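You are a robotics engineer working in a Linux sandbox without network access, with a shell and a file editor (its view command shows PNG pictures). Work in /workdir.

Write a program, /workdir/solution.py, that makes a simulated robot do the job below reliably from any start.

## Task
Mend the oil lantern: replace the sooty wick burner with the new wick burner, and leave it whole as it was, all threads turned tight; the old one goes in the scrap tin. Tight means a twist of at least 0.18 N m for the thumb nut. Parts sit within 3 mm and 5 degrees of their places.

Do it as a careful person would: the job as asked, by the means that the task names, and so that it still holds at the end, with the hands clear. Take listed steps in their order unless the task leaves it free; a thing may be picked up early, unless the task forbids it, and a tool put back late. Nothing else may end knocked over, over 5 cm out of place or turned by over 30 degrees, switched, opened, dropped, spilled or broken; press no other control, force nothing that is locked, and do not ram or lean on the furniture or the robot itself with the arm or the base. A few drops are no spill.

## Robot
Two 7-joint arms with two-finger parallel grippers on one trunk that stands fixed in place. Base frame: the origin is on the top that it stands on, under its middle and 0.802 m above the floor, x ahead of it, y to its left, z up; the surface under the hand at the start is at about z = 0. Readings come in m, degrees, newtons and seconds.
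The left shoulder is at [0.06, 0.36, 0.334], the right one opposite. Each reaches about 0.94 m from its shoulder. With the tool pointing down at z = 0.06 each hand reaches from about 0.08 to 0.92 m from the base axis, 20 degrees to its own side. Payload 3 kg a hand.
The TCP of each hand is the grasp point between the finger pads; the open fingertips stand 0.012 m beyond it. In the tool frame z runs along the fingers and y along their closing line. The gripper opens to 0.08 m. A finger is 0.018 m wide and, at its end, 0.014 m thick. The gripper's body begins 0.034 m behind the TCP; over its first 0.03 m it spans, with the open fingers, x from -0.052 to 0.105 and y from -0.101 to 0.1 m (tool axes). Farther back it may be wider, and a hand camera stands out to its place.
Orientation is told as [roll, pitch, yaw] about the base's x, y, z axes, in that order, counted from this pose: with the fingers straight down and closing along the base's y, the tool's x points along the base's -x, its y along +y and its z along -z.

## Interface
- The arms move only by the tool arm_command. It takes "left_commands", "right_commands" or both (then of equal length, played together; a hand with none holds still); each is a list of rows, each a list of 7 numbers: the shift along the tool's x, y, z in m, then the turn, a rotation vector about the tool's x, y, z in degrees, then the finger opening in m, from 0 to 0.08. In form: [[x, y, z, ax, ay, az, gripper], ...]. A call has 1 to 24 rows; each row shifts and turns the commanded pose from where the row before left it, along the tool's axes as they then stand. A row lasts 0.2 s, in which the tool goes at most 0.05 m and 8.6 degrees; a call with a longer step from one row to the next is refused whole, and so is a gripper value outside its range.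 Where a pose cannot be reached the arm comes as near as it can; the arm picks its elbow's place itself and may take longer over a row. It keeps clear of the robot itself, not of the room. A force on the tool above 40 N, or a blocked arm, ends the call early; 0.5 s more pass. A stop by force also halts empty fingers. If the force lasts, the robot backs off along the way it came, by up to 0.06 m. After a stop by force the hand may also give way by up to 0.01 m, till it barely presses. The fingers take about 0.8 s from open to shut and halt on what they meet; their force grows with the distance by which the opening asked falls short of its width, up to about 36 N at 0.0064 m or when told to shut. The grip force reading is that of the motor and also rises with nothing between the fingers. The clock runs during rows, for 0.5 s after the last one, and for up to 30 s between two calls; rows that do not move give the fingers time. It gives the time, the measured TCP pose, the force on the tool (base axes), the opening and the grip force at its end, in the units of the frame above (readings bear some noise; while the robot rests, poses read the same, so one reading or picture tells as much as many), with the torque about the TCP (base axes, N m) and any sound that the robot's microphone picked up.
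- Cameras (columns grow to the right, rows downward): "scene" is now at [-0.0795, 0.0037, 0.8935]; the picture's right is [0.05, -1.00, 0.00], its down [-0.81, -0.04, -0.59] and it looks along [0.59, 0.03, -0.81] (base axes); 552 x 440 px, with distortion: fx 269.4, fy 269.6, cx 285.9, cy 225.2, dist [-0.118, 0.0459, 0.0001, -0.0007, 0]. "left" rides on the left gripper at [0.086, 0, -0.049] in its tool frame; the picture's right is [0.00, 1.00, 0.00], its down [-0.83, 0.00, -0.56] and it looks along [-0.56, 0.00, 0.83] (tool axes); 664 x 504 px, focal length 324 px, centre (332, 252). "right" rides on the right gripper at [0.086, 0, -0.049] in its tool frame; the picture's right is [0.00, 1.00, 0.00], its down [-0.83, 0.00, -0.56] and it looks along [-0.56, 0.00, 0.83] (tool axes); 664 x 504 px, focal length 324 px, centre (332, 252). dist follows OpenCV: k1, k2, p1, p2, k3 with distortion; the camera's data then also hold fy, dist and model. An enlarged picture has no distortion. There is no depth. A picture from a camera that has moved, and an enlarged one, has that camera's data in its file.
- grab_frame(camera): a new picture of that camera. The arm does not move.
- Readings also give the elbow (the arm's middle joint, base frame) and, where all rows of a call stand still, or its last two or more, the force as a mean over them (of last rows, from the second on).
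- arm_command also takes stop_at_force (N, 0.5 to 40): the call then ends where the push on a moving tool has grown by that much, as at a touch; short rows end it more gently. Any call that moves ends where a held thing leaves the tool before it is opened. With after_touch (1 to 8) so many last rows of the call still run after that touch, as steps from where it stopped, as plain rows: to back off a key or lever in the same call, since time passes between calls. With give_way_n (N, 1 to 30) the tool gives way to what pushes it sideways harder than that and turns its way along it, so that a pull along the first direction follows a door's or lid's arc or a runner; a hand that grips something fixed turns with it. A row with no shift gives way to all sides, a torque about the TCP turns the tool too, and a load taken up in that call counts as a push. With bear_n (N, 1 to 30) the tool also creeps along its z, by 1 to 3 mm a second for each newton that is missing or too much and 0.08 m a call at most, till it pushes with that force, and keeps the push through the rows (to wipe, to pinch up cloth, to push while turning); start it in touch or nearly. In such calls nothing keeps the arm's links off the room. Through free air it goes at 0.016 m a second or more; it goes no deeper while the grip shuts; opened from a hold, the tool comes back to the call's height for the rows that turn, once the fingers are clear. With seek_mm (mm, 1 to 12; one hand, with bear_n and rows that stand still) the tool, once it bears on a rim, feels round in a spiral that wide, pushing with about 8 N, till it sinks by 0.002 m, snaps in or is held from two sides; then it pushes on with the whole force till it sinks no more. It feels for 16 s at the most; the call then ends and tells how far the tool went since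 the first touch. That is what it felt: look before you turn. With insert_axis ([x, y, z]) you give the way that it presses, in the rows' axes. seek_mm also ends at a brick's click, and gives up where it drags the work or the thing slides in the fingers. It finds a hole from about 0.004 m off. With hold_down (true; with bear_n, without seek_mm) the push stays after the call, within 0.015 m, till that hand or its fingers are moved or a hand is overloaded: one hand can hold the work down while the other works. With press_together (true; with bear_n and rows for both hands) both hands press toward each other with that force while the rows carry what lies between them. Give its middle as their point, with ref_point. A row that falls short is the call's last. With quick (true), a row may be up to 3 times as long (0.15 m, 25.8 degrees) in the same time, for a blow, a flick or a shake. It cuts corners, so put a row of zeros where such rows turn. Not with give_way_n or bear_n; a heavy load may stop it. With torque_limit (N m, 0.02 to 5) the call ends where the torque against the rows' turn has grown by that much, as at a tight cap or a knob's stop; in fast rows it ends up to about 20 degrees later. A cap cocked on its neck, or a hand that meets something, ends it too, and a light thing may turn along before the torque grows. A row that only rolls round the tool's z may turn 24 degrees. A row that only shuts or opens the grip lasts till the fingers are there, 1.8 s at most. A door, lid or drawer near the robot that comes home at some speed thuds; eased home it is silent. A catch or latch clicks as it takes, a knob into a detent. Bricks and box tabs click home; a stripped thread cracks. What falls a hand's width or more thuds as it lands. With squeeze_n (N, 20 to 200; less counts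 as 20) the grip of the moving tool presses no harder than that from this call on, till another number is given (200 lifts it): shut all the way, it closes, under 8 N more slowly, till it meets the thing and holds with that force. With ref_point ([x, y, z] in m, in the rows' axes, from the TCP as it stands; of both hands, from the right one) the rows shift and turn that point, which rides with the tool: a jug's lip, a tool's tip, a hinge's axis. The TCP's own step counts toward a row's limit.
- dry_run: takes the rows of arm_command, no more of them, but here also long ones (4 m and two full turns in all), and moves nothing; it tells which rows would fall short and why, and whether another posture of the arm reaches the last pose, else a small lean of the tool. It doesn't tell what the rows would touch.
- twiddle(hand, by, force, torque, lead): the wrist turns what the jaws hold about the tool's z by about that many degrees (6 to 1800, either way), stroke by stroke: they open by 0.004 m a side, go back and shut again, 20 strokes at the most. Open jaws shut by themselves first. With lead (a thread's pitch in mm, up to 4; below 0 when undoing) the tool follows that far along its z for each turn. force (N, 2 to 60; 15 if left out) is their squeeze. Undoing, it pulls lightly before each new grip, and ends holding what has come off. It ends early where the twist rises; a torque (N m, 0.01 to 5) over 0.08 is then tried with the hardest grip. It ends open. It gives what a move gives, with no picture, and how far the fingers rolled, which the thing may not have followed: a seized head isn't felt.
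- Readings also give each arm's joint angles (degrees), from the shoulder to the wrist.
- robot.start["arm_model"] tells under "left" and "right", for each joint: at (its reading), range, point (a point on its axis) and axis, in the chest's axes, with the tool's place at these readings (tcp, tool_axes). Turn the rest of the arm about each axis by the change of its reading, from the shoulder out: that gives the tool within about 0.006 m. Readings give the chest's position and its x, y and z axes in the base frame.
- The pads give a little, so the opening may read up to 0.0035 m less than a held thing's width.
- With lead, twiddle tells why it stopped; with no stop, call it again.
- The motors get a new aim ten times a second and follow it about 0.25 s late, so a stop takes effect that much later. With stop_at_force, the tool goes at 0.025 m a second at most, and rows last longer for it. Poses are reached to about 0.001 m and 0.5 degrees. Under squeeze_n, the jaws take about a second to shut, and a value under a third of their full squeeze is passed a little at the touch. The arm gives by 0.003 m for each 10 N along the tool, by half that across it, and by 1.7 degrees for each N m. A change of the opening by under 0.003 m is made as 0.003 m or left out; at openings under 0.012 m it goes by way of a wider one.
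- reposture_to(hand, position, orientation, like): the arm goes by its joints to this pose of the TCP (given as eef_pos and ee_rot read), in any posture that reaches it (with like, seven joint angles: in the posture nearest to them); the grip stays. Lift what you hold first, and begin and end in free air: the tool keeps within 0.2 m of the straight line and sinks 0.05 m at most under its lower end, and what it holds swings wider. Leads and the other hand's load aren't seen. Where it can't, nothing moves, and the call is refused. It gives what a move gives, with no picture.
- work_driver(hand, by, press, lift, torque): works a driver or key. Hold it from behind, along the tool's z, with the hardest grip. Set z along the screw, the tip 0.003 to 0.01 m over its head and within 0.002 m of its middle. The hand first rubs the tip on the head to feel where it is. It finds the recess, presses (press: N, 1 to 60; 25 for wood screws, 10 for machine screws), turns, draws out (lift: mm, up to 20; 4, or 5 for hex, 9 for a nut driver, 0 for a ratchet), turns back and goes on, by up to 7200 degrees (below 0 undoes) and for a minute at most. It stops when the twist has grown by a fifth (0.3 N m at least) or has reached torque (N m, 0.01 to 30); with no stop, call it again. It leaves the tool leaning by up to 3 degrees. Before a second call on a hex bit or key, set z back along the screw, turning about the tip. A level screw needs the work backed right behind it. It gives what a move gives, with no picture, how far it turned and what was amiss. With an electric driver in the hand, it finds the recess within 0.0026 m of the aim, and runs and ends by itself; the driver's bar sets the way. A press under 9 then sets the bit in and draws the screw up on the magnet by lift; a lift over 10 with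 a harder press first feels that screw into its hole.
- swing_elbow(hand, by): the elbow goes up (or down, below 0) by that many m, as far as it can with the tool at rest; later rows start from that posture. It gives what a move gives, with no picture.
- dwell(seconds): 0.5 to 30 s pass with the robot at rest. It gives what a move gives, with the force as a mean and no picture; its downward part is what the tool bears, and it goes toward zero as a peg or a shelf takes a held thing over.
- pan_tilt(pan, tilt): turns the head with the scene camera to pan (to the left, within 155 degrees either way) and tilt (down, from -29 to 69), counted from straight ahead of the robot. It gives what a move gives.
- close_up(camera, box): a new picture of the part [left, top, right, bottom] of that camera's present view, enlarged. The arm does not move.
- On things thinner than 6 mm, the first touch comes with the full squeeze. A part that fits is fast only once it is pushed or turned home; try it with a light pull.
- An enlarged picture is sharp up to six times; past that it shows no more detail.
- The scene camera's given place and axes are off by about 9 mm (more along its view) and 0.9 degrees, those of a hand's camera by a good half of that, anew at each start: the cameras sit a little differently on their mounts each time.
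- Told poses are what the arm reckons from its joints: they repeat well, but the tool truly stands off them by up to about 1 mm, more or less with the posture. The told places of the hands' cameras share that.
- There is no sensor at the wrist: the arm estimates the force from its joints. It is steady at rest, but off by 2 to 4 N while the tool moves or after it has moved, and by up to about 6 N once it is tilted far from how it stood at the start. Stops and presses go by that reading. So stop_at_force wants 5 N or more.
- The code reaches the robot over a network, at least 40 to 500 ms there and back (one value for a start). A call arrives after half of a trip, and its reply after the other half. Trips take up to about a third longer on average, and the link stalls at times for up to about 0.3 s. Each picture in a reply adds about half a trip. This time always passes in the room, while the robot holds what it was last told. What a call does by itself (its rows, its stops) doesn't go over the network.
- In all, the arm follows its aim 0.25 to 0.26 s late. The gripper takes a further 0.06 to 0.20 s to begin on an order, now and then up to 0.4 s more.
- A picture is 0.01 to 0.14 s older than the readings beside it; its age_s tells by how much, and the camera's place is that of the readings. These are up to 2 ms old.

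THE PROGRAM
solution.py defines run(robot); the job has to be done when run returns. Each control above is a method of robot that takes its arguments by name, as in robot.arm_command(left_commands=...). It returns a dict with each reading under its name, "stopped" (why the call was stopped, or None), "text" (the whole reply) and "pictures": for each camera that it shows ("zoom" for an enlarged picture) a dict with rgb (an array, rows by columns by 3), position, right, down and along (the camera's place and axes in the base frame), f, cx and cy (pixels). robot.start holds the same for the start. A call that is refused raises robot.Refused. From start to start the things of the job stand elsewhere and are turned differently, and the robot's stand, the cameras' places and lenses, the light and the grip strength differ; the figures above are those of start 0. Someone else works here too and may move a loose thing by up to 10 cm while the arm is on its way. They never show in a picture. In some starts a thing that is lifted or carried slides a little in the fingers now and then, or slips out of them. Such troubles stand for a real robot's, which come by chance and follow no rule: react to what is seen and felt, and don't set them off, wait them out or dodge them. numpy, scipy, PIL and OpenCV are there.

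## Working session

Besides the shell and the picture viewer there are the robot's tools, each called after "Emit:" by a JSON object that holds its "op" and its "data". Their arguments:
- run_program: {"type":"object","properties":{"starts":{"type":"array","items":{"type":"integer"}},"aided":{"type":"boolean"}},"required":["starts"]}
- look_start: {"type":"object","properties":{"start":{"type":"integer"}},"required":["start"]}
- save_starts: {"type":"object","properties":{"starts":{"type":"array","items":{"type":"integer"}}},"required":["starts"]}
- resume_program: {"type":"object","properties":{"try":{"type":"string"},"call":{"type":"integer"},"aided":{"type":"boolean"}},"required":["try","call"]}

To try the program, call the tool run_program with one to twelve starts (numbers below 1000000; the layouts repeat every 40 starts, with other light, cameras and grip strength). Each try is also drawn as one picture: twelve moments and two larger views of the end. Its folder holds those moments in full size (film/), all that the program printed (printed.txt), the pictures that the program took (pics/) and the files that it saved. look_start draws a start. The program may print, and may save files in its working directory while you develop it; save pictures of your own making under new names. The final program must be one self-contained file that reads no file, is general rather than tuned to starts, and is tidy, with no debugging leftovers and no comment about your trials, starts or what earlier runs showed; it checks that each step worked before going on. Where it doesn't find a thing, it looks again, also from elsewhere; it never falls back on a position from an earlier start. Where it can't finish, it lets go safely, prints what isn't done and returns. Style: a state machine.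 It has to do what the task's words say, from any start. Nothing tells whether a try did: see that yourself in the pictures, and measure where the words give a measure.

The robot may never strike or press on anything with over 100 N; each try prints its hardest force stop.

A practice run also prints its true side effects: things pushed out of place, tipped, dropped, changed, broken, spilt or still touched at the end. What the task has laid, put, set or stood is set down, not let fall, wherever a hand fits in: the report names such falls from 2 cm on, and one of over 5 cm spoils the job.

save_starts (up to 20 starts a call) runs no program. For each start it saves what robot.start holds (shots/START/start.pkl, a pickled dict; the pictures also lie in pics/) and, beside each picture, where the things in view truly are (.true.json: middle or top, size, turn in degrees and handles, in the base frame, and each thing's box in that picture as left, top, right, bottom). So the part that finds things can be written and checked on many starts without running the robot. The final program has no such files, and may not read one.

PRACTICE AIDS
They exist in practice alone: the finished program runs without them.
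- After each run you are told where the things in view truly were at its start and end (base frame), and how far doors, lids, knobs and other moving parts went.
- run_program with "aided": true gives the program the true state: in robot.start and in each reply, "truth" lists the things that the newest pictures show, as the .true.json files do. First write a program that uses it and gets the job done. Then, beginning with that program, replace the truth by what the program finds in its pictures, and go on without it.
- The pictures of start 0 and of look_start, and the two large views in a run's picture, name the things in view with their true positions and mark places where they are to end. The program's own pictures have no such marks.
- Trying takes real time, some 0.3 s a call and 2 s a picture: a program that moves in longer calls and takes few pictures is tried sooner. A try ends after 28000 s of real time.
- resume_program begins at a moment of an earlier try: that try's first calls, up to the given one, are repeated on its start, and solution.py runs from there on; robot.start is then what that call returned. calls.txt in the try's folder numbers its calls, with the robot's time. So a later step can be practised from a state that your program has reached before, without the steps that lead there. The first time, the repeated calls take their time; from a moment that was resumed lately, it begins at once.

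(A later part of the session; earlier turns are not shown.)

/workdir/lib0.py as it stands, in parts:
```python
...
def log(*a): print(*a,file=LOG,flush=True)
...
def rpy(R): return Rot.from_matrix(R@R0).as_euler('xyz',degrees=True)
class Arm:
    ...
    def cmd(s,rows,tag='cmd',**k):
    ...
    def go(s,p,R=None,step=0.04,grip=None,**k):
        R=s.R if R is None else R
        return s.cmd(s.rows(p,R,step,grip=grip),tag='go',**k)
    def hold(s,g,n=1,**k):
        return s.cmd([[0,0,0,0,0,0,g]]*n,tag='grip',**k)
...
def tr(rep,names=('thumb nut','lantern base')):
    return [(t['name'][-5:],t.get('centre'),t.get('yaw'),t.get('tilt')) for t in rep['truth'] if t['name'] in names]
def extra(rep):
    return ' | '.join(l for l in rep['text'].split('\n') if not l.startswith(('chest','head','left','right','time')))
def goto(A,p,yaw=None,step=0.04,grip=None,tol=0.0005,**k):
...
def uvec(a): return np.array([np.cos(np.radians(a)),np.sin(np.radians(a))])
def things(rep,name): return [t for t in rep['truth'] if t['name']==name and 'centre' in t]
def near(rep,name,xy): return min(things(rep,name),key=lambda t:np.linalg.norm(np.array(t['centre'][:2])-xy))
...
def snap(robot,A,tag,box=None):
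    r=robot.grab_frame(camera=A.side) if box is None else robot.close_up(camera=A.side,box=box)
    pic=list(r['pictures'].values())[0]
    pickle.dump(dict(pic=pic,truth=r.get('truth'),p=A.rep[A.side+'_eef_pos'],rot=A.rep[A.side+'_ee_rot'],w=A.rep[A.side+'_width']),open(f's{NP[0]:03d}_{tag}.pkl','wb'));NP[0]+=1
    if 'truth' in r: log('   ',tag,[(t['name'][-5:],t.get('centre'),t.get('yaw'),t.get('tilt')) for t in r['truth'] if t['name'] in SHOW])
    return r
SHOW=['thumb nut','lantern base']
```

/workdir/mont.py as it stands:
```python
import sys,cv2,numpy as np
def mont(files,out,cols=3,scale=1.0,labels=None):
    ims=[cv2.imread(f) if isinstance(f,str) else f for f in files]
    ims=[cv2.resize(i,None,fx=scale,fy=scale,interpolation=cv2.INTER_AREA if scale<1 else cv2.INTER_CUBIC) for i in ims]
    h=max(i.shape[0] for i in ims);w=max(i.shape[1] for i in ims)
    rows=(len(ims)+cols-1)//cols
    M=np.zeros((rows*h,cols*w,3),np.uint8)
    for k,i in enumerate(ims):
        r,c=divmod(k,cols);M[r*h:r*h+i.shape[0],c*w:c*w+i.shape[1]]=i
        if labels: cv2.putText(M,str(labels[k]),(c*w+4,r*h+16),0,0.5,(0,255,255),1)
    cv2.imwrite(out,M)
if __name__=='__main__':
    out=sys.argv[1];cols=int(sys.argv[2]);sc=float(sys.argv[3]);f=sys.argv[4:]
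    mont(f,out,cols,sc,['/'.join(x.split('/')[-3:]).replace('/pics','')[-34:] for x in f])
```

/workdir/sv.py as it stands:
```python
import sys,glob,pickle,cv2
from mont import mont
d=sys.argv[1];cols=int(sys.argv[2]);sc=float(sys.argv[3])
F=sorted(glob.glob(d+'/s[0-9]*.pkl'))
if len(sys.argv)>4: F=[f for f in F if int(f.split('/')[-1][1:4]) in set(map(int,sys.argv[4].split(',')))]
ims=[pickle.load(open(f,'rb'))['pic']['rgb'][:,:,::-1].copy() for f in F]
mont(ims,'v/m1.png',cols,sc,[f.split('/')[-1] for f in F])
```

View /workdir/v/m1.png

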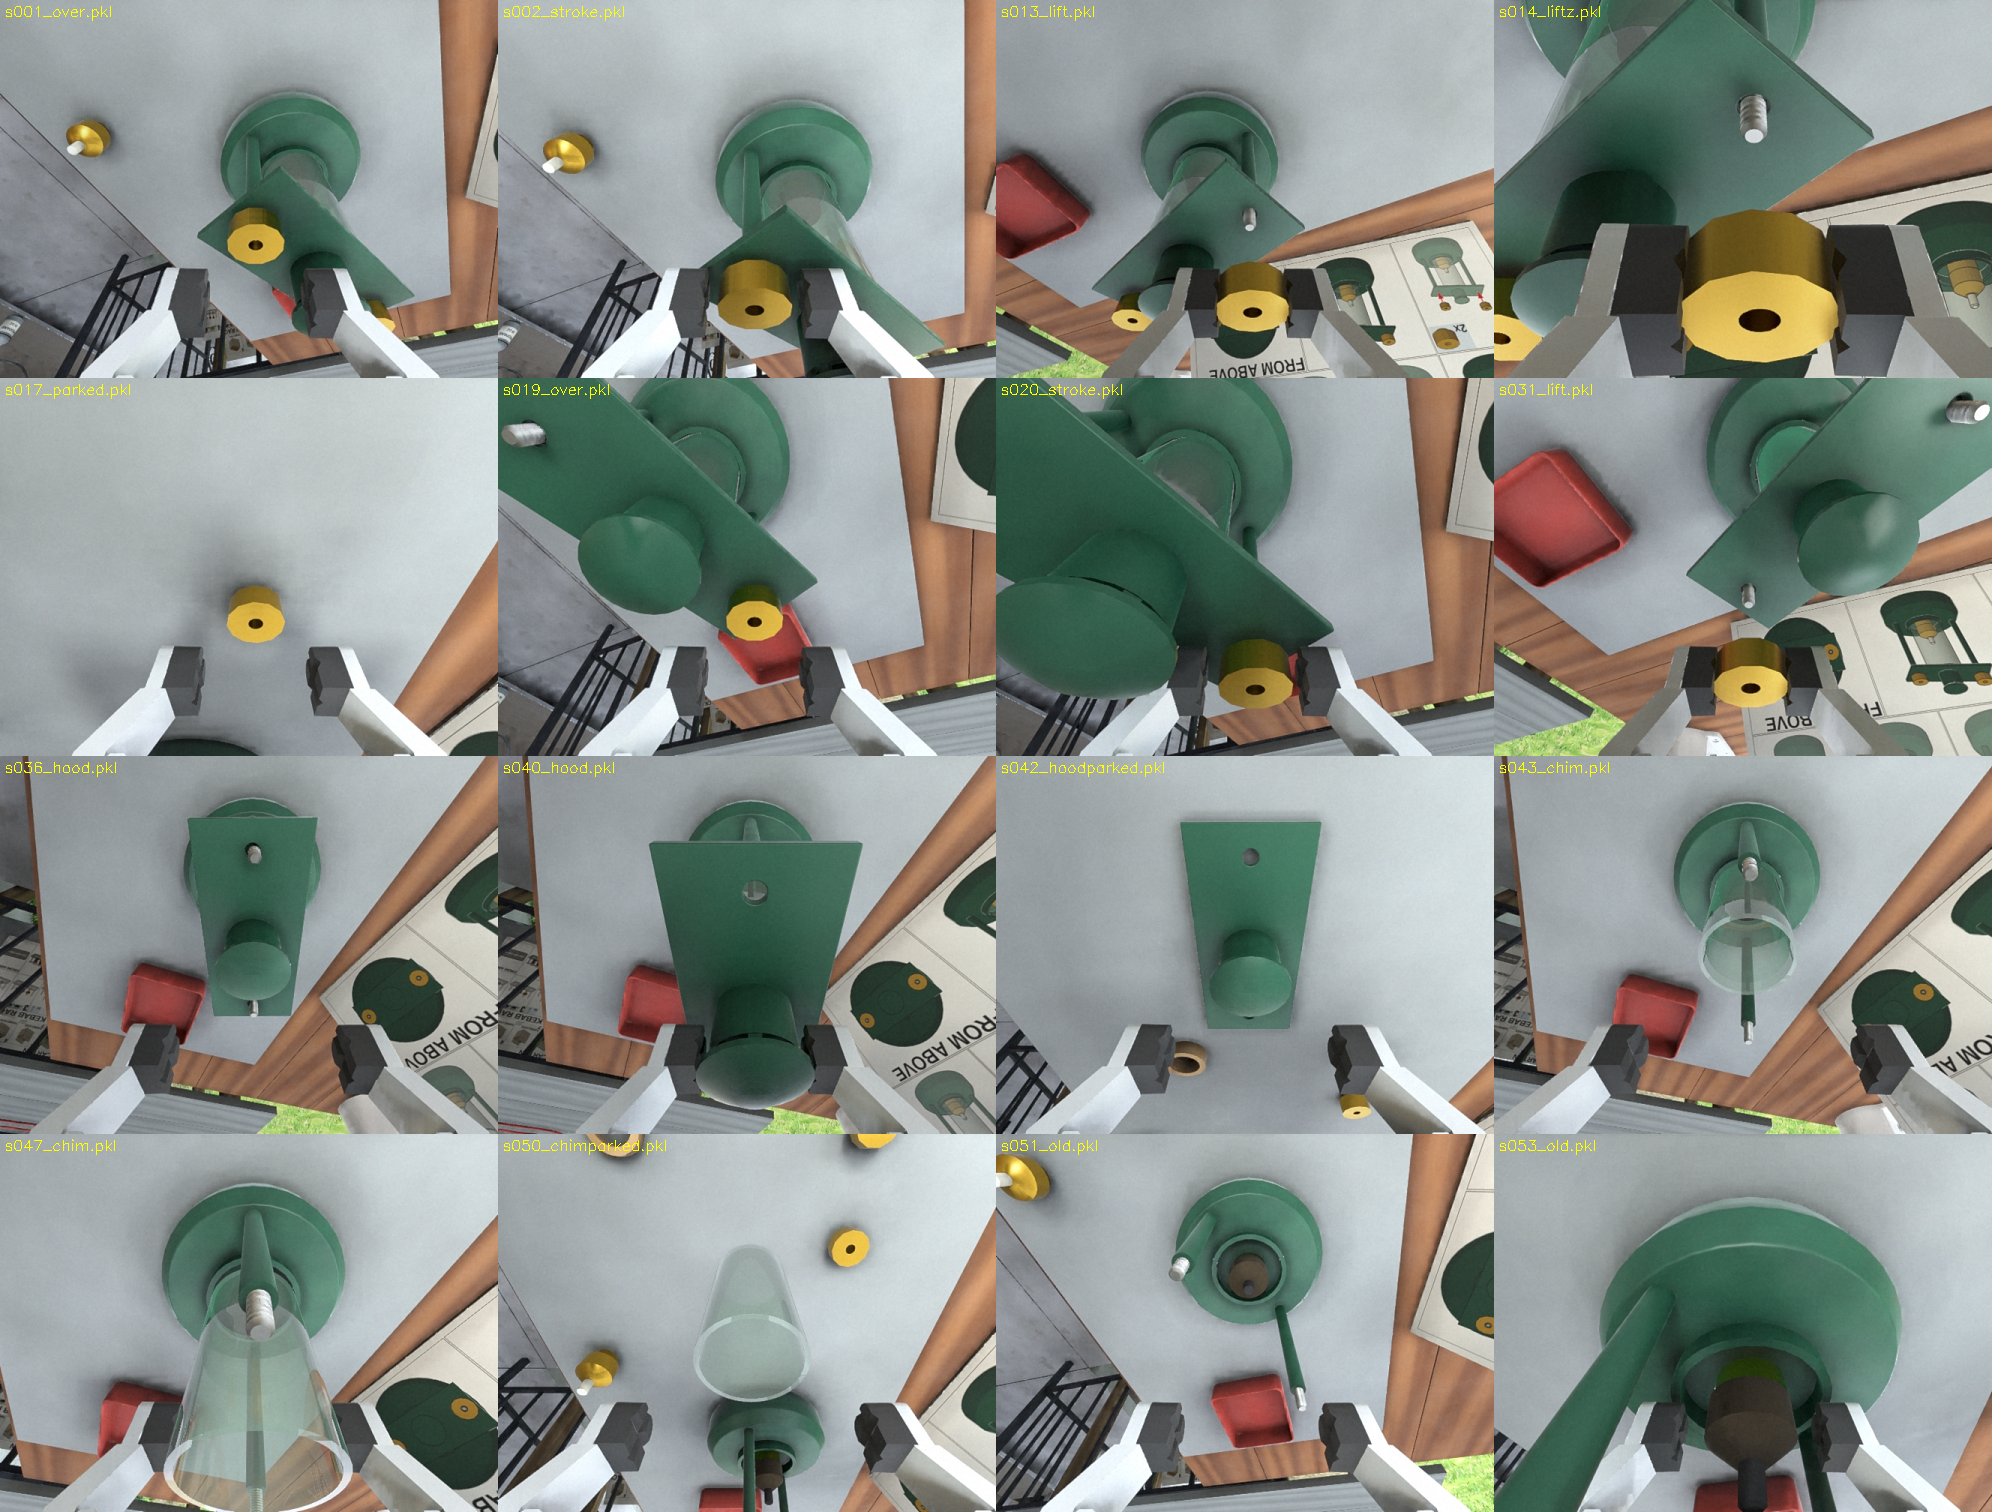

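```bash
cd /workdir; cat > e1.py <<'E'
def down(A,z,f=5,step=0.003):
    return A.go([*A.p[:2],z],step=step,stop_at_force=f)
def run(robot):
    A=Arm(robot,'right');A.grip=0.0
    SHOW[:]=['lantern base','sooty wick burner','new wick burner']
    c=np.array([0.550,-0.076]);th=112
    A.go(A.p+[0,0,0.14],step=0.02);snap(robot,A,'socket')
    tin=np.array([0.597,0.16])
    goto(A,[*tin,0.22],60);goto(A,[*tin,0.05]);snap(robot,A,'tin');down(A,0.03);snap(robot,A,'tin')
    A.hold(0.045);A.go(A.p+[0,0,0.05]);snap(robot,A,'tin');A.go([*tin,0.24])
    nb=np.array([0.712,-0.188])
    goto(A,[*nb,0.24],0,grip=0.05);goto(A,[*nb,0.09]);snap(robot,A,'new');goto(A,[*nb,0.034],step=0.01);snap(robot,A,'new')
    A.hold(0.0);A.go([*nb,0.22]);snap(robot,A,'new')
    goto(A,[*c,0.22],th-36);snap(robot,A,'ins');goto(A,[*c,0.10],step=0.02,stop_at_force=8);snap(robot,A,'ins')
    down(A,0.068);snap(robot,A,'ins');A.hold(0.05);snap(robot,A,'ins');A.go([*c,0.22],step=0.02);snap(robot,A,'ins')
    SHOW[:]=['lantern base','glass chimney','new wick burner','lantern hood']
    park=np.array([0.57,-0.272])
    goto(A,[*park,0.22],90,grip=0.08);goto(A,[*park,0.098],step=0.02);A.hold(0.0,squeeze_n=20)
    A.go([*park,0.27]);goto(A,[*c,0.27],th);snap(robot,A,'chim');goto(A,[*c,0.16],step=0.02,stop_at_force=8);snap(robot,A,'chim')
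    down(A,0.13);snap(robot,A,'chim');A.hold(0.08);A.go([*c,0.23]);snap(robot,A,'chim')
    park=np.array([0.6,-0.472])
    goto(A,[*park,0.23],90,grip=0.06);goto(A,[*park,0.037],step=0.02);A.hold(0.0,squeeze_n=200)
    A.go([*park,0.23]);goto(A,[*c,0.23],th);goto(A,[*c,0.198]);snap(robot,A,'hood')
    down(A,0.17);snap(robot,A,'hood');A.hold(0.06);A.go([*c,0.23]);snap(robot,A,'hood')
    SHOW[:]=['lantern base','thumb nut']
    park=np.array([0.5,-0.301])
    goto(A,[*park,0.23],90,grip=0.04);goto(A,[*park,0.024],step=0.02);A.hold(0.0)
    r=A.go([*park,0.23]);b=things(r,'lantern base')[0];c=np.array(b['centre'][:2]);th=b['yaw'];n=c-0.052*uvec(th)
    goto(A,[*n,0.23],th+45);goto(A,[*n,0.19]);snap(robot,A,'nut')
    down(A,0.168,step=0.002);snap(robot,A,'nut')
E
cat lib0.py e1.py > solution.py
```

```text
(no output)
```

Emit:
{"op": "resume_program", "data": {"try": "runs/011_start4", "call": 385, "aided": true}}

```text
start 4: the program ran to its end; ended at 563 s after 100 calls; force stops 0; side effects: lantern nut0 is still touched; picture: runs/012_start4/film.png
truly, at the start (base frame, m): lantern base middle [0.553, -0.078, 0.088], turned 109.0 degrees; new wick burner middle [0.712, -0.188, 0.033], turned 153.0 degrees; glass chimney middle [0.553, -0.078, 0.1], turned 109.0 degrees; lantern hood middle [0.553, -0.078, 0.17], turned 109.0 degrees; thumb nut middle [0.57, -0.128, 0.163], turned 109.0 degrees; thumb nut middle [0.536, -0.029, 0.163], turned 109.0 degrees; sooty wick burner middle [0.553, -0.078, 0.073], turned 109.0 degrees; scrap tin top [0.597, 0.16, 0.014], turned 90.0 degrees; scrap tin middle [0.597, 0.16, 0.025], turned 90.0 degrees; grey work board middle [0.583, -0.17, 0.01], turned 90.0 degrees
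truly, at the end (base frame, m): lantern base middle [0.55, -0.077, 0.088], turned 112.0 degrees; new wick burner middle [0.55, -0.076, 0.073], turned -133.0 degrees; glass chimney middle [0.551, -0.076, 0.1], turned 112.0 degrees; lantern hood middle [0.606, -0.472, 0.029], turned 91.0 degrees; thumb nut middle [0.57, -0.125, 0.169], turned -167.0 degrees; thumb nut middle [0.501, -0.371, 0.018], turned 135.0 degrees; sooty wick burner middle [0.595, 0.16, 0.037], turned 97.0 degrees; scrap tin top [0.597, 0.16, 0.014], turned 90.0 degrees; grey work board middle [0.583, -0.17, 0.01], turned 90.0 degrees; lantern leaflet middle [0.25, -0.123, 0.133], turned 82.0 degrees; scrap tin middle [0.597, 0.16, 0.025], turned 90.0 degrees
```

```bash
cd /workdir; grep -E '^    |STOP|r grip' runs/012_start4/log.txt | cut -c1-190 | sed "s/[',]//g"; grep -B0 -A1 -E 'STOP' runs/012_start4/log.txt | grep ' go ' | cut -c1-230; python3 sv.py runs/012_start4 4 0.7
```

```text
    socket [( base [0.55 -0.076 0.088] 112.0 0) (urner [0.712 -0.188 0.033] 153.0 0) (urner [0.55 -0.077 0.222] 113.0 0)]
    tin [( base [0.55 -0.076 0.088] 112.0 0) (urner [0.712 -0.188 0.033] 153.0 0) (urner [0.597 0.159 0.047] 97.0 0)]
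STOPPED stopped in row 5 (right hand): the force on the tool changed by as much as was asked; the commanded pose now lies on the rows line as far along as the tool got
    tin [( base [0.55 -0.076 0.088] 112.0 0) (urner [0.712 -0.188 0.033] 153.0 0) (urner [0.597 0.16 0.037] 97.0 0)]
455 r grip [0.5972 0.1602 0.0404] [ 0.  -0.1 59.9] err [-0.1 -1.   0.2] [0. 0. 0.] F [-0.3 -0.7 1.1] T [-0.03 -0.03 0.16] w 0.0454 0.1 
    tin [( base [0.55 -0.076 0.088] 112.0 0) (urner [0.712 -0.188 0.033] 153.0 0) (urner [0.595 0.16 0.037] 97.0 0)]
    new [( base [0.55 -0.076 0.088] 112.0 0) (urner [0.712 -0.188 0.033] 153.0 0) (urner [0.595 0.16 0.037] 97.0 0)]
    new [( base [0.55 -0.076 0.088] 112.0 0) (urner [0.712 -0.188 0.033] 153.0 0) (urner [0.595 0.16 0.037] 97.0 0)]
471 r grip [ 0.712 -0.188  0.034] [0. 0. 0.] err [-0.2  0.4  0.2] [-0.   0.1  0.4] F [-0.7 -0.4 1.1] T [0.15 -0.08 0.08] w 0.0308 43.9 
    new [( base [0.55 -0.076 0.088] 112.0 0) (urner [0.713 -0.187 0.219] 152.0 0) (urner [0.595 0.16 0.037] 97.0 0)]
    ins [( base [0.55 -0.076 0.088] 112.0 0) (urner [0.551 -0.075 0.219] -132.0 0) (urner [0.595 0.16 0.037] 97.0 0)]
    ins [( base [0.55 -0.076 0.088] 112.0 0) (urner [0.55 -0.076 0.099] -132.0 0) (urner [0.595 0.16 0.037] 97.0 0)]
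STOPPED stopped in row 7 (right hand): the force on the tool changed by as much as was asked; the commanded pose now lies on the rows line as far along as the tool got
    ins [( base [0.55 -0.076 0.088] 112.0 0) (urner [0.55 -0.076 0.083] -132.0 0) (urner [0.595 0.16 0.037] 97.0 0)]
490 r grip [ 0.5503 -0.076   0.0838] [-0.3  0.  76.3] err [0. 0. 0.] [0. 0. 0.] F [-0.4 -1.3 1.1] T [0.11 -0.06 0.01] w 0.05 0.0 
    ins [( base [0.55 -0.076 0.088] 112.0 0) (urner [0.55 -0.076 0.073] -132.0 0) (urner [0.595 0.16 0.037] 97.0 0)]
    ins [( base [0.55 -0.076 0.088] 112.0 0) (urner [0.55 -0.076 0.073] -132.0 0) (urner [0.595 0.16 0.037] 97.0 0)]
501 r grip [ 0.57  -0.272  0.098] [ 0.  0. 90.] err [-0.1 -0.3  0.3] [ 0.1 -0.1  0.1] F [-1.1 -0.4 3.2] T [-0.16 -0.11 -0.05] w 0.054 17.5 
    chim [( base [0.55 -0.076 0.088] 112.0 0) (urner [0.55 -0.076 0.073] -132.0 0) (imney [0.55 -0.076 0.232] 112.0 0) ( hood [0.6 -0.472 0.029] 90.0 0)]
    chim [( base [0.55 -0.076 0.088] 112.0 0) (urner [0.55 -0.076 0.073] -132.0 0) (imney [0.55 -0.076 0.122] 112.0 0) ( hood [0.6 -0.472 0.029] 90.0 0)]
STOPPED stopped in row 10 (right hand): the force on the tool changed by as much as was asked; the commanded pose now lies on the rows line as far along as the tool got
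    chim [( base [0.55 -0.076 0.088] 112.0 0) (urner [0.55 -0.076 0.073] -132.0 0) (imney [0.551 -0.076 0.1] 112.0 0) ( hood [0.6 -0.472 0.029] 90.0 0)]
516 r grip [ 0.551  -0.0761  0.1382] [  0.    0.  112.1] err [0. 0. 0.] [0. 0. 0.] F [-1.2 -1.6 3.6] T [0.2 -0.19 -0.02] w 0.0799 0.2 
    chim [( base [0.55 -0.076 0.088] 112.0 0) (urner [0.55 -0.076 0.073] -132.0 0) (imney [0.551 -0.076 0.1] 112.0 0) ( hood [0.6 -0.472 0.029] 90.0 0)]
528 r grip [ 0.6   -0.472  0.037] [ 0.  0. 90.] err [ 0.2 -0.1 -0.2] [-0.3 -0.1  0. ] F [-1.0 -1.0 1.6] T [0.17 0.01 0.01] w 0.037 44.3 
STOPPED stopped in row 4 (right hand): the held thing left the tool; the commanded pose is now the measured one
    hood [( base [0.55 -0.076 0.088] 112.0 0) (urner [0.55 -0.076 0.073] -132.0 0) (imney [0.551 -0.076 0.1] 112.0 0) ( hood [0.606 -0.472 0.029] 91.0 0)]
    hood [( base [0.55 -0.076 0.088] 112.0 0) (urner [0.55 -0.076 0.073] -132.0 0) (imney [0.551 -0.076 0.1] 112.0 0) ( hood [0.606 -0.472 0.029] 91.0 0)]
540 r grip [ 0.55  -0.076  0.17 ] [  0.   0. 112.] err [-0.2 -0.7 -0.6] [ 0.1 -0.1  0.1] F [-0.7 0.0 3.0] T [-0.08 -0.19 0.09] w 0.0605 0.0 
    hood [( base [0.55 -0.076 0.088] 112.0 0) (urner [0.55 -0.076 0.073] -132.0 0) (imney [0.551 -0.076 0.1] 112.0 0) ( hood [0.606 -0.472 0.029] 91.0 0)]
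551 r grip [ 0.5   -0.301  0.024] [ 0.  0. 90.] err [ 0.3 -0.4 -0.3] [0.1 0.2 0. ] F [-0.2 -1.3 1.2] T [0.21 -0.03 -0.01] w 0.0238 43.7 
    nut [( base [0.55 -0.076 0.088] 112.0 0) (b nut [0.569 -0.124 0.184] -167.0 1) (b nut [0.501 -0.371 0.018] 135.0 0)]
STOPPED stopped in row 9 (right hand): the force on the tool changed by as much as was asked; the commanded pose now lies on the rows line as far along as the tool got
    nut [( base [0.55 -0.077 0.088] 112.0 0) (b nut [0.57 -0.125 0.169] -167.0 0) (b nut [0.501 -0.371 0.018] 135.0 0)]
454 r go [0.5972 0.1602 0.0404] [ 0.  -0.1 59.9] err [0. 0. 0.] [0. 0. 0.] F [0.0, -1.3, 1.5] T [0.18, 0.0, 0.16] w 0.0305 43.2 stopped in row 5 (right hand): the force on the tool changed by as much as was asked; the commanded po
488 r go [ 0.5503 -0.076   0.0838] [-0.3  0.  76.3] err [0. 0. 0.] [0. 0. 0.] F [-1.1, -1.8, 1.5] T [0.1, -0.06, 0.01] w 0.0308 44.3 stopped in row 7 (right hand): the force on the tool changed by as much as was asked; the command
514 r go [ 0.551  -0.0761  0.1382] [  0.    0.  112.1] err [0. 0. 0.] [0. 0. 0.] F [-1.6, -1.9, 3.9] T [0.21, -0.19, -0.01] w 0.054 17.8 stopped in row 10 (right hand): the force on the tool changed by as much as was asked; the co
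530 r go [ 0.5992 -0.4719  0.1877] [-0.2  0.3 90. ] err [0. 0. 0.] [0. 0. 0.] F [0.1, -1.7, 1.1] T [0.26, 0.07, 0.06] w 0.0 21.3 stopped in row 4 (right hand): the held thing left the tool; the commanded pose is now the measured o
562 r go [ 0.5701 -0.1247  0.1752] [  0.    0.2 156.6] err [0. 0. 0.] [0. 0. 0.] F [1.2, -0.7, 2.1] T [-0.01, -0.05, 0.01] w 0.0238 43.7 stopped in row 9 (right hand): the force on the tool changed by as much as was asked; the com
```

View /workdir/v/m1.png

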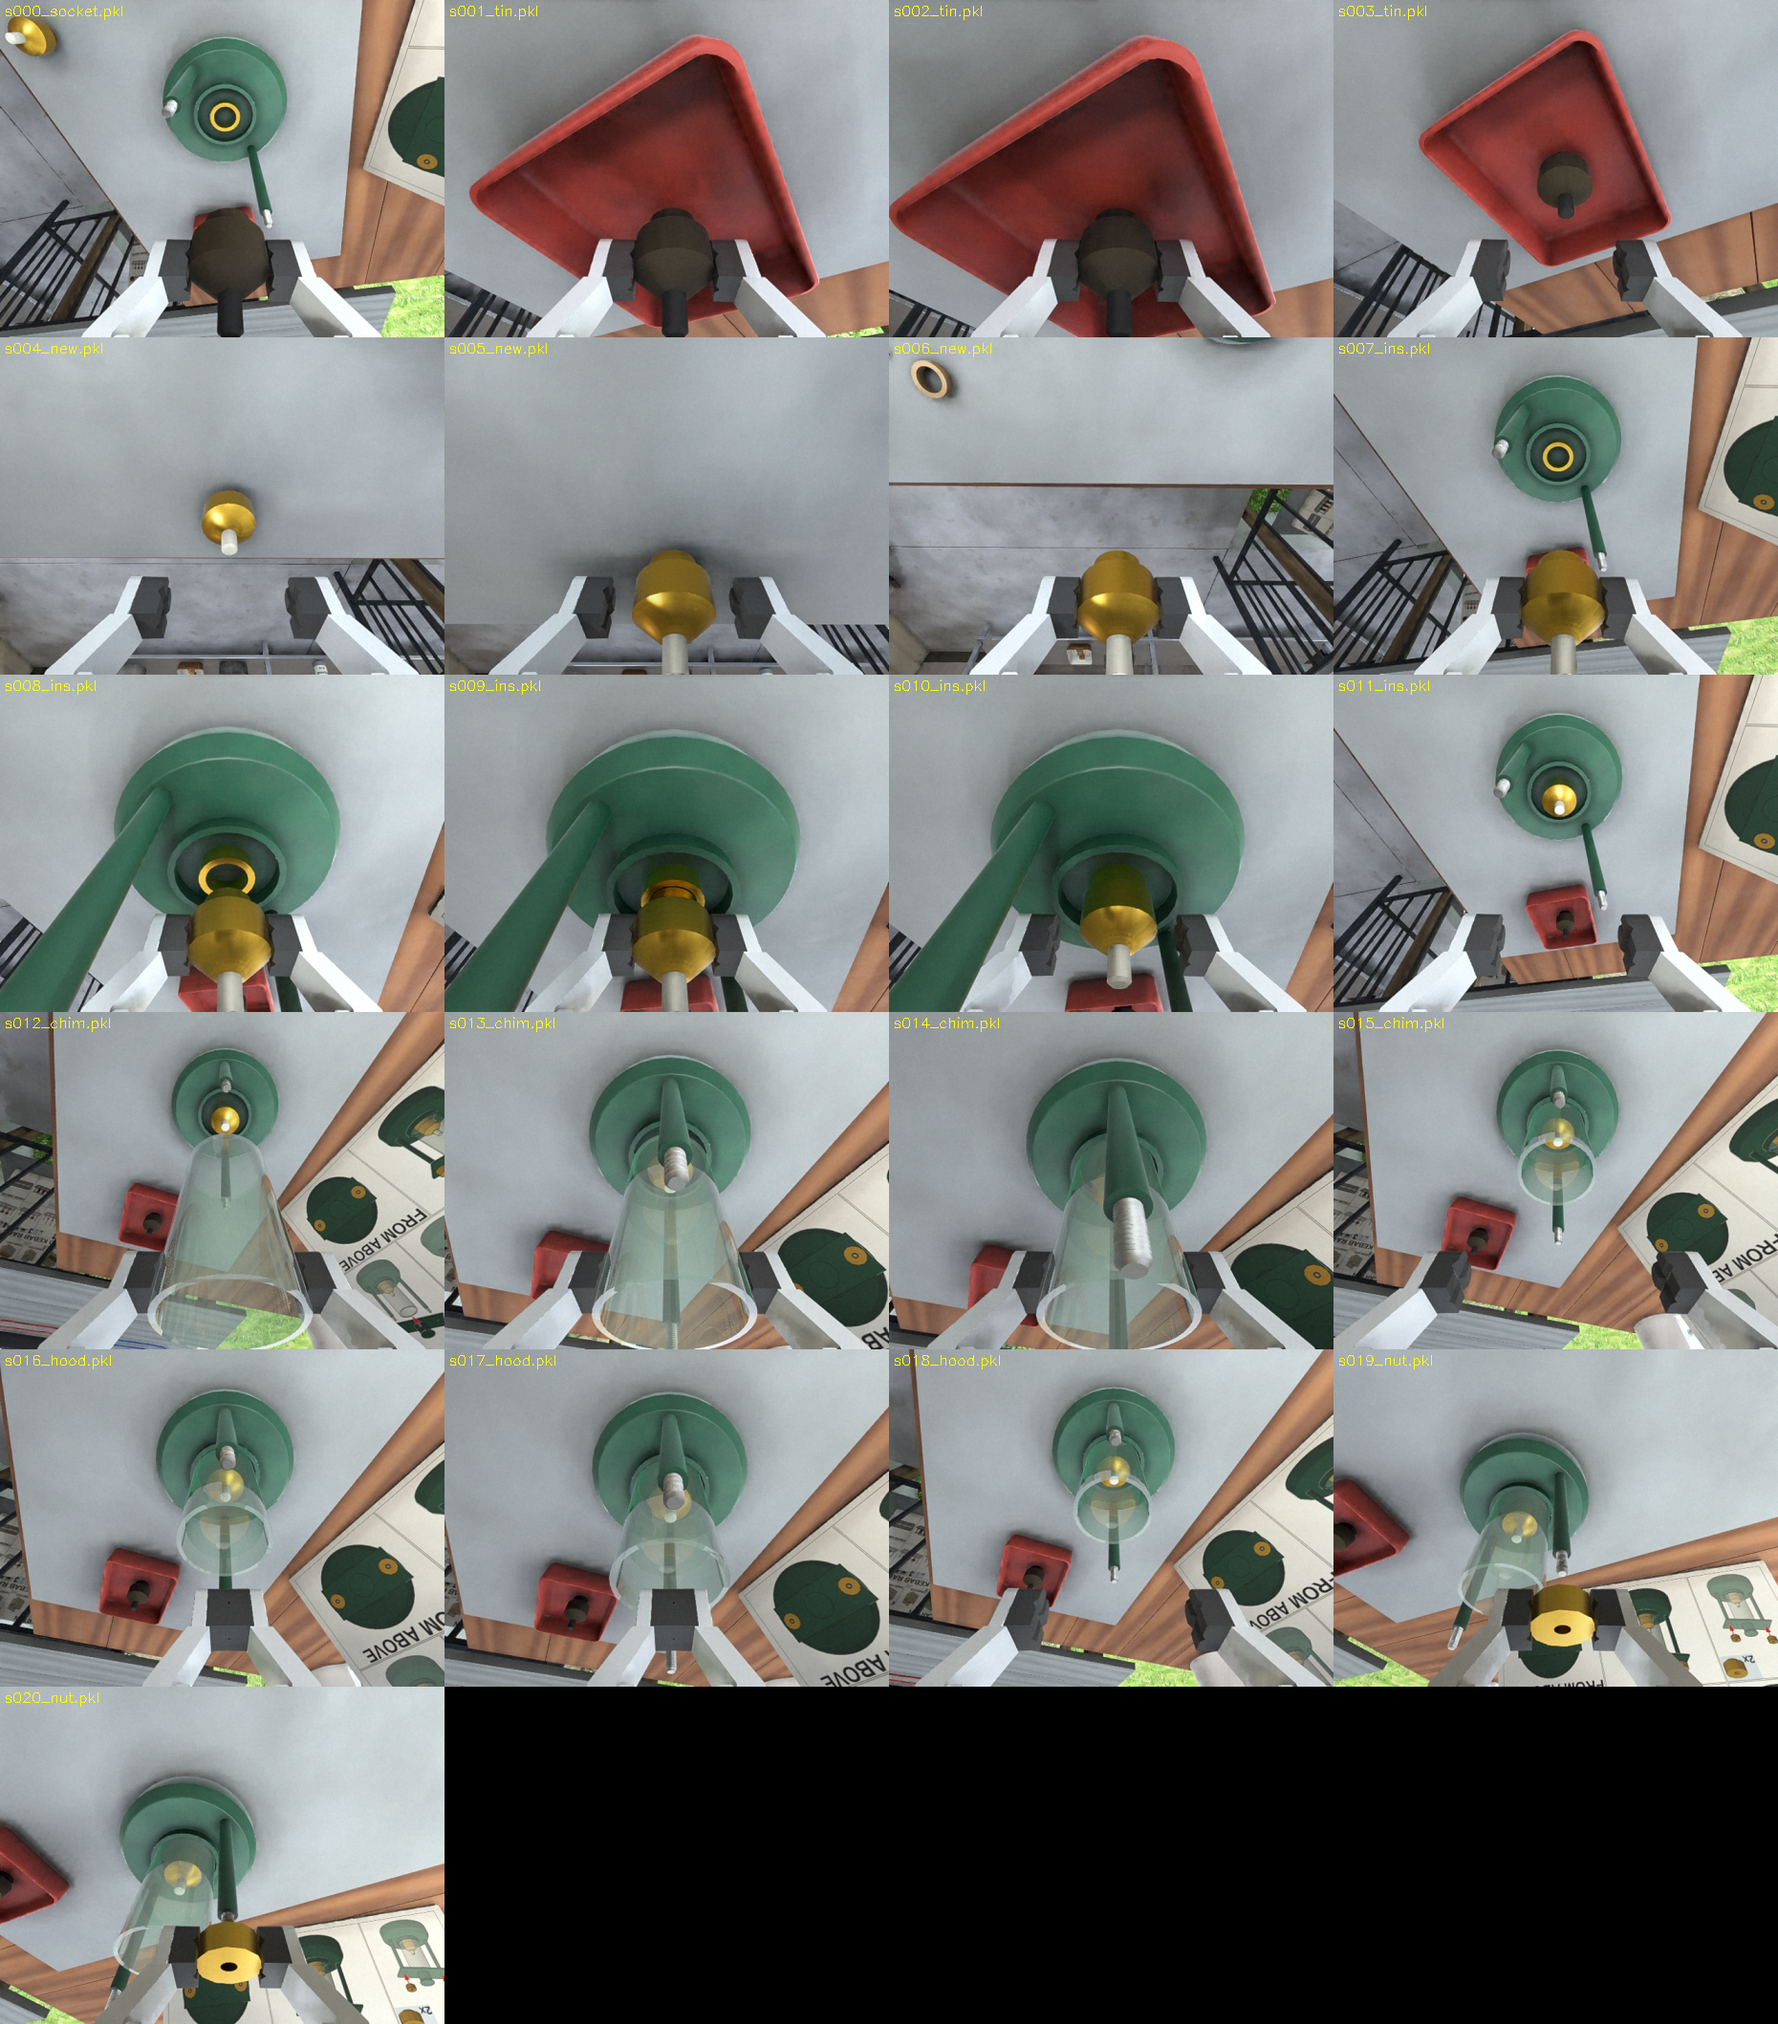

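```bash
cd /workdir; grep -n -E '^(51[6-9]|52[0-9]|53[0-2]) ' runs/012_start4/log.txt | cut -c1-200; grep -E ' (51[6-9]|52[0-9]|53[0-2])\.' runs/012_start4/calls.txt | tr '\n' ';'
```

```text
64:516 r grip [ 0.551  -0.0761  0.1382] [  0.    0.  112.1] err [0. 0. 0.] [0. 0. 0.] F [-1.2, -1.6, 3.6] T [0.2, -0.19, -0.02] w 0.0799 0.2 
65:517 r go [ 0.55  -0.076  0.23 ] [  0.    0.  112.1] err [-1.1 -0.4 -0. ] [0. 0. 0.] F [-0.1, 0.9, 0.1] T [-0.14, -0.16, -0.01] w 0.0799 0.0 
67:520 r go [ 0.6   -0.472  0.23 ] [ 0.  0. 90.] err [-2.1 -0.8 -0.2] [ 0.2 -0.1  0.1] F [0.0, 1.1, 1.0] T [-0.15, -0.01, 0.08] w 0.0599 0.0 
68:521 r go [ 0.6   -0.472  0.23 ] [ 0.  0. 90.] err [ 0.1  0.6 -0.3] [ 0.  -0.1  0.1] F [-0.3, 0.7, 0.9] T [-0.1, -0.07, 0.17] w 0.0599 0.1 
69:522 r go [ 0.6   -0.472  0.23 ] [ 0.  0. 90.] err [ 0.  -0.5  0.8] [ 0.  -0.2  0.1] F [-0.1, 1.1, 0.4] T [-0.22, -0.1, 0.15] w 0.0599 0.1 
70:523 r go [ 0.6   -0.472  0.23 ] [ 0.  0. 90.] err [ 0.2  0.4 -0.6] [ 0.1  0.3 -0.4] F [0.8, 0.2, 1.8] T [-0.11, -0.05, 0.15] w 0.0599 0.0 
71:525 r go [ 0.6   -0.472  0.037] [ 0.  0. 90.] err [-0.3 -0.5 -0.1] [ 0.1  0.2 -0.3] F [0.0, -0.7, 1.5] T [0.1, -0.18, 0.08] w 0.0599 0.0 
72:526 r go [ 0.6   -0.472  0.037] [ 0.  0. 90.] err [-0.6  0.8 -0.2] [ 0.1  0.2 -0.3] F [-0.3, -0.8, 1.5] T [0.07, -0.16, 0.04] w 0.0599 0.1 
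73:527 r go [ 0.6   -0.472  0.037] [ 0.  0. 90.] err [ 0.2 -0.1 -0.2] [-0.3 -0.2  0. ] F [-0.7, -0.4, 0.9] T [-0.03, -0.06, -0.04] w 0.0599 0.1 
74:528 r grip [ 0.6   -0.472  0.037] [ 0.  0. 90.] err [ 0.2 -0.1 -0.2] [-0.3 -0.1  0. ] F [-1.0, -1.0, 1.6] T [0.17, 0.01, 0.01] w 0.037 44.3 
76:530 r go [ 0.5992 -0.4719  0.1877] [-0.2  0.3 90. ] err [0. 0. 0.] [0. 0. 0.] F [0.1, -1.7, 1.1] T [0.26, 0.07, 0.06] w 0.0 21.3 stopped in row 4 (right hand): the held thing left the tool; the com
77:532 r go [ 0.55  -0.076  0.23 ] [  0.   0. 112.] err [-0.6  0.2  0.3] [-0.1 -0.   0.1] F [-0.4, 0.9, 1.5] T [-0.1, -0.17, 0.1] w 0.0 21.5 
447 517.1 s arm_command;448 517.3 s grab_frame;449 520.0 s arm_command;450 520.9 s arm_command;451 521.7 s arm_command;452 522.6 s arm_command;453 525.2 s arm_command;454 526.1 s arm_command;455 526.9 s arm_command;456 528.2 s arm_command;457 529.6 s arm_command;458 532.4 s arm_command;
```

```bash
cd /workdir; cat > e1.py <<'E'
def down(A,z,f=5,step=0.003):
    return A.go([*A.p[:2],z],step=step,stop_at_force=f)
def run(robot):
    A=Arm(robot,'right');A.grip=0.0
    SHOW[:]=['lantern base','lantern hood']
    c=np.array([0.550,-0.076]);th=112
    park=np.array([0.6,-0.472])
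    for k in range(5):
        A.go(A.p+[0,0,0.01],step=0.005);log(tr(A.rep,['lantern hood']))
    A.go([*park,0.23],step=0.02);goto(A,[*c,0.23],th,step=0.02);goto(A,[*c,0.198]);snap(robot,A,'hood')
    down(A,0.17);snap(robot,A,'hood');A.hold(0.06);A.go([*c,0.23]);snap(robot,A,'hood')
    SHOW[:]=['lantern base','thumb nut']
    park=np.array([0.5,-0.301])
    goto(A,[*park,0.23],90,grip=0.04);goto(A,[*park,0.024],step=0.02);A.hold(0.0)
    r=A.go([*park,0.23],step=0.02);b=things(r,'lantern base')[0];c=np.array(b['centre'][:2]);th=b['yaw'];n=c-0.052*uvec(th)
    goto(A,[*n,0.23],th+45);goto(A,[*n,0.19]);snap(robot,A,'nut')
    down(A,0.168,step=0.002);snap(robot,A,'nut')
    for k in range(30):
        r=A.cmd([[0,0,0.001/16,0,0,22.5,0]]*4 if k<21 else [[0,0,0.001/48,0,0,7.5,0]]*12,tag='turn',torque_limit=0.25);log(tr(r))
        if r['stopped']: break
        r=A.cmd([[0,0,0,0,0,0,0.034]]+[[0,0,0,0,0,-22.5,0.034]]*4,tag='back')
        n=np.array(near(r,'thumb nut',n)['centre'][:2])*0.5+n*0.5
        goto(A,[*n,max(0.169,0.1745-k*0.00025)],th+45,tol=0.0006)
        A.hold(0.0)
    snap(robot,A,'tight')
E
cat lib0.py e1.py > solution.py
```

```text
(no output)
```

Emit:
{"op": "resume_program", "data": {"try": "runs/012_start4", "call": 456, "aided": true}}

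```text
start 4: the program ran to its end; ended at 716 s after 140 calls; force stops 0; side effects: lantern nut0 is still touched; picture: runs/013_start4/film.png
truly, at the start (base frame, m): lantern base middle [0.553, -0.078, 0.088], turned 109.0 degrees; new wick burner middle [0.712, -0.188, 0.033], turned 153.0 degrees; glass chimney middle [0.553, -0.078, 0.1], turned 109.0 degrees; lantern hood middle [0.553, -0.078, 0.17], turned 109.0 degrees; thumb nut middle [0.57, -0.128, 0.163], turned 109.0 degrees; thumb nut middle [0.536, -0.029, 0.163], turned 109.0 degrees; sooty wick burner middle [0.553, -0.078, 0.073], turned 109.0 degrees; scrap tin top [0.597, 0.16, 0.014], turned 90.0 degrees; scrap tin middle [0.597, 0.16, 0.025], turned 90.0 degrees; grey work board middle [0.583, -0.17, 0.01], turned 90.0 degrees
truly, at the end (base frame, m): lantern base middle [0.55, -0.079, 0.088], turned 111.0 degrees; new wick burner middle [0.55, -0.079, 0.073], turned -134.0 degrees; glass chimney middle [0.551, -0.079, 0.1], turned 111.0 degrees; lantern hood middle [0.55, -0.079, 0.171], turned 111.0 degrees; thumb nut middle [0.569, -0.127, 0.163], turned 162.0 degrees; thumb nut middle [0.501, -0.371, 0.018], turned 135.0 degrees; sooty wick burner middle [0.595, 0.16, 0.037], turned 97.0 degrees; scrap tin top [0.597, 0.16, 0.014], turned 90.0 degrees; grey work board middle [0.583, -0.17, 0.01], turned 90.0 degrees; lantern leaflet middle [0.25, -0.123, 0.133], turned 82.0 degrees; scrap tin middle [0.597, 0.16, 0.025], turned 90.0 degrees
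```

```bash
cd /workdir; grep -E '^    |STOP|hood' runs/013_start4/log.txt | cut -c1-150 | sed "s/[',]//g"; grep -A1 ' turn ' runs/013_start4/log.txt | grep -v '^--' | paste - - | sed -E "s/[',]//g; s/\(b nut [^)]*\)\]$//; s/w 0.*\[\(/ (/" | cut -c1-220 | awk 'NR<=4 || NR>19'; grep 'r turn' runs/013_start4/log.txt | tail -1 | cut -c150-
```

```text
[( hood [0.6 -0.472 0.039] 90.0 0)]
[( hood [0.6 -0.471 0.049] 90.0 0)]
[( hood [0.6 -0.471 0.059] 90.0 0)]
[( hood [0.6 -0.471 0.069] 90.0 0)]
[( hood [0.6 -0.471 0.079] 90.0 0)]
    hood [( base [0.55 -0.076 0.088] 112.0 0) ( hood [0.55 -0.075 0.19] 112.0 0)]
STOPPED stopped in row 9 (right hand): the force on the tool changed by as much as was asked; the commanded pose now lies on the rows line as far al
    hood [( base [0.55 -0.076 0.088] 112.0 0) ( hood [0.55 -0.076 0.171] 112.0 0)]
    hood [( base [0.55 -0.076 0.088] 112.0 0) ( hood [0.55 -0.076 0.171] 112.0 0)]
    nut [( base [0.55 -0.076 0.088] 112.0 0) (b nut [0.569 -0.125 0.184] -167.0 0) (b nut [0.501 -0.371 0.018] 135.0 0)]
STOPPED stopped in row 9 (right hand): the force on the tool changed by as much as was asked; the commanded pose now lies on the rows line as far al
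    nut [( base [0.55 -0.077 0.088] 112.0 0) (b nut [0.57 -0.125 0.169] -167.0 0) (b nut [0.501 -0.371 0.018] 135.0 0)]
STOPPED stopped in row 5 (right hand): the torque grew by the amount asked; the commanded pose is now the measured one
    tight [( base [0.55 -0.079 0.088] 111.0 0) (b nut [0.569 -0.127 0.163] 162.0 0) (b nut [0.501 -0.371 0.018] 135.0 0)]
574 r turn [ 0.5698 -0.1248  0.1748] [ 0.   0.1 67.3] err [-0.4 -0.2  0. ] [ 0.  -0.  -0.3] F [-0.1 -3.7 2.5] T [-0.02 -0.07 0.05]  ( base [0.55 -0.077 0.088] 112.0 0) (b nut [0.569 -0.125 0.169] 103.0 0) 
579 r turn [ 0.5692 -0.1246  0.1743] [ 0.  0. 67.] err [ 0.1 -0.1  0. ] [ 0.2 -0.1 -0.3] F [2.7 -2.1 1.9] T [0.18 -0.14 0.01]  ( base [0.55 -0.077 0.088] 112.0 0) (b nut [0.569 -0.125 0.169] 13.0 0) 
586 r turn [ 0.5691 -0.1248  0.174 ] [ 0.  0. 67.] err [ 0.3  0.  -0.3] [ 0.1 -0.3 -0.3] F [1.5 1.1 1.4] T [0.06 -0.17 0.19]  ( base [0.55 -0.077 0.088] 112.0 0) (b nut [0.569 -0.126 0.168] -78.0 0) 
591 r turn [ 0.5691 -0.1254  0.1738] [ 0.  0. 67.] err [0.1 0.2 0.1] [ 0.2 -0.2 -0.2] F [2.0 -0.7 1.5] T [0.17 -0.3 0.03]  ( base [0.55 -0.078 0.088] 112.0 0) (b nut [0.569 -0.126 0.168] -168.0 0) 
683 r turn [ 0.569  -0.1265  0.1698] [ 0.  0. 67.] err [-0.  -0.5  0.3] [ 0.1 -0.3 -0. ] F [-0.3 -0.9 1.4] T [0.02 -0.03 0.12]  ( base [0.55 -0.078 0.088] 111.0 0) (b nut [0.569 -0.127 0.164] -168.0 0) 
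688 r turn [ 0.569  -0.1267  0.1695] [ 0.  0. 67.] err [-0.1 -0.5  0.5] [ 0.  -0.2  0.2] F [0.3 1.5 2.8] T [0.05 -0.12 0.03]  ( base [0.55 -0.078 0.088] 111.0 0) (b nut [0.569 -0.127 0.164] 103.0 0) 
696 r turn [ 0.569  -0.1269  0.1693] [ 0.  0. 67.] err [-0.  -0.  -0.1] [ 0.1 -0.2 -0.1] F [0.4 -0.1 1.6] T [0.02 0.0 0.05]  ( base [0.55 -0.078 0.088] 111.0 0) (b nut [0.569 -0.127 0.163] 12.0 0) 
703 r turn [ 0.569  -0.1269  0.169 ] [ 0.  0. 67.] err [-0.1 -0.4  0. ] [ 0.1 -0.1 -0. ] F [-1.2 -1.5 1.8] T [0.08 -0.22 0.04]  ( base [0.55 -0.079 0.088] 111.0 0) (b nut [0.569 -0.127 0.163] -78.0 0) 
710 r turn [ 0.569  -0.127   0.1688] [ 0.  0. 67.] err [-0.1 -0.3  0.5] [-0.1 -0.2  0.3] F [-1.7 0.4 1.7] T [-0.21 -0.21 -0.04]  ( base [0.55 -0.079 0.088] 111.0 0) (b nut [0.569 -0.127 0.163] -168.0 0) 
716 r turn [ 0.5689 -0.1272  0.1694] [  0.    0.2 125.5] err [0. 0. 0.] [0. 0. 0.] F [0.3 -0.8 1.4] T [0.1 0.01 -0.15]  ( base [0.55 -0.079 0.088] 111.0 0) (b nut [0.569 -0.127 0.163] 162.0 0) 
ow 5 (right hand): the torque grew by the amount asked; the commanded pose is now the measured one
```

```bash
cd /workdir; cat > e1.py <<'E'
def run(robot):
    A=Arm(robot,'right');A.grip=0.0
    def rep(tag):
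        r=A.rep;T=tr(r)
        print(tag,'yaw',r['right_ee_rot'][2],'cmd',round(rpy(A.R)[2],1),'Tz',r['right_wrist_torque'][2],'F',r['right_ft_force'],'w',r['right_width'],'base',T[0][1][:2],T[0][2],'nut',T[1][2],extra(r)[:80])
    rep('0')
    for k in range(4):
        A.cmd([[0,0,0,0,0,-3,0]]);rep('back')
    for k in range(18):
        A.cmd([[0,0,0,0,0,3,0]]);rep('fwd')
    A.cmd([[0,0,0,0,0,0,0.034]]);rep('open')
    A.hold(0.0);rep('shut')
    for k in range(12):
        A.cmd([[0,0,0,0,0,-3,0]]);rep('back')
E
cat lib0.py e1.py > solution.py
```

```text
(no output)
```

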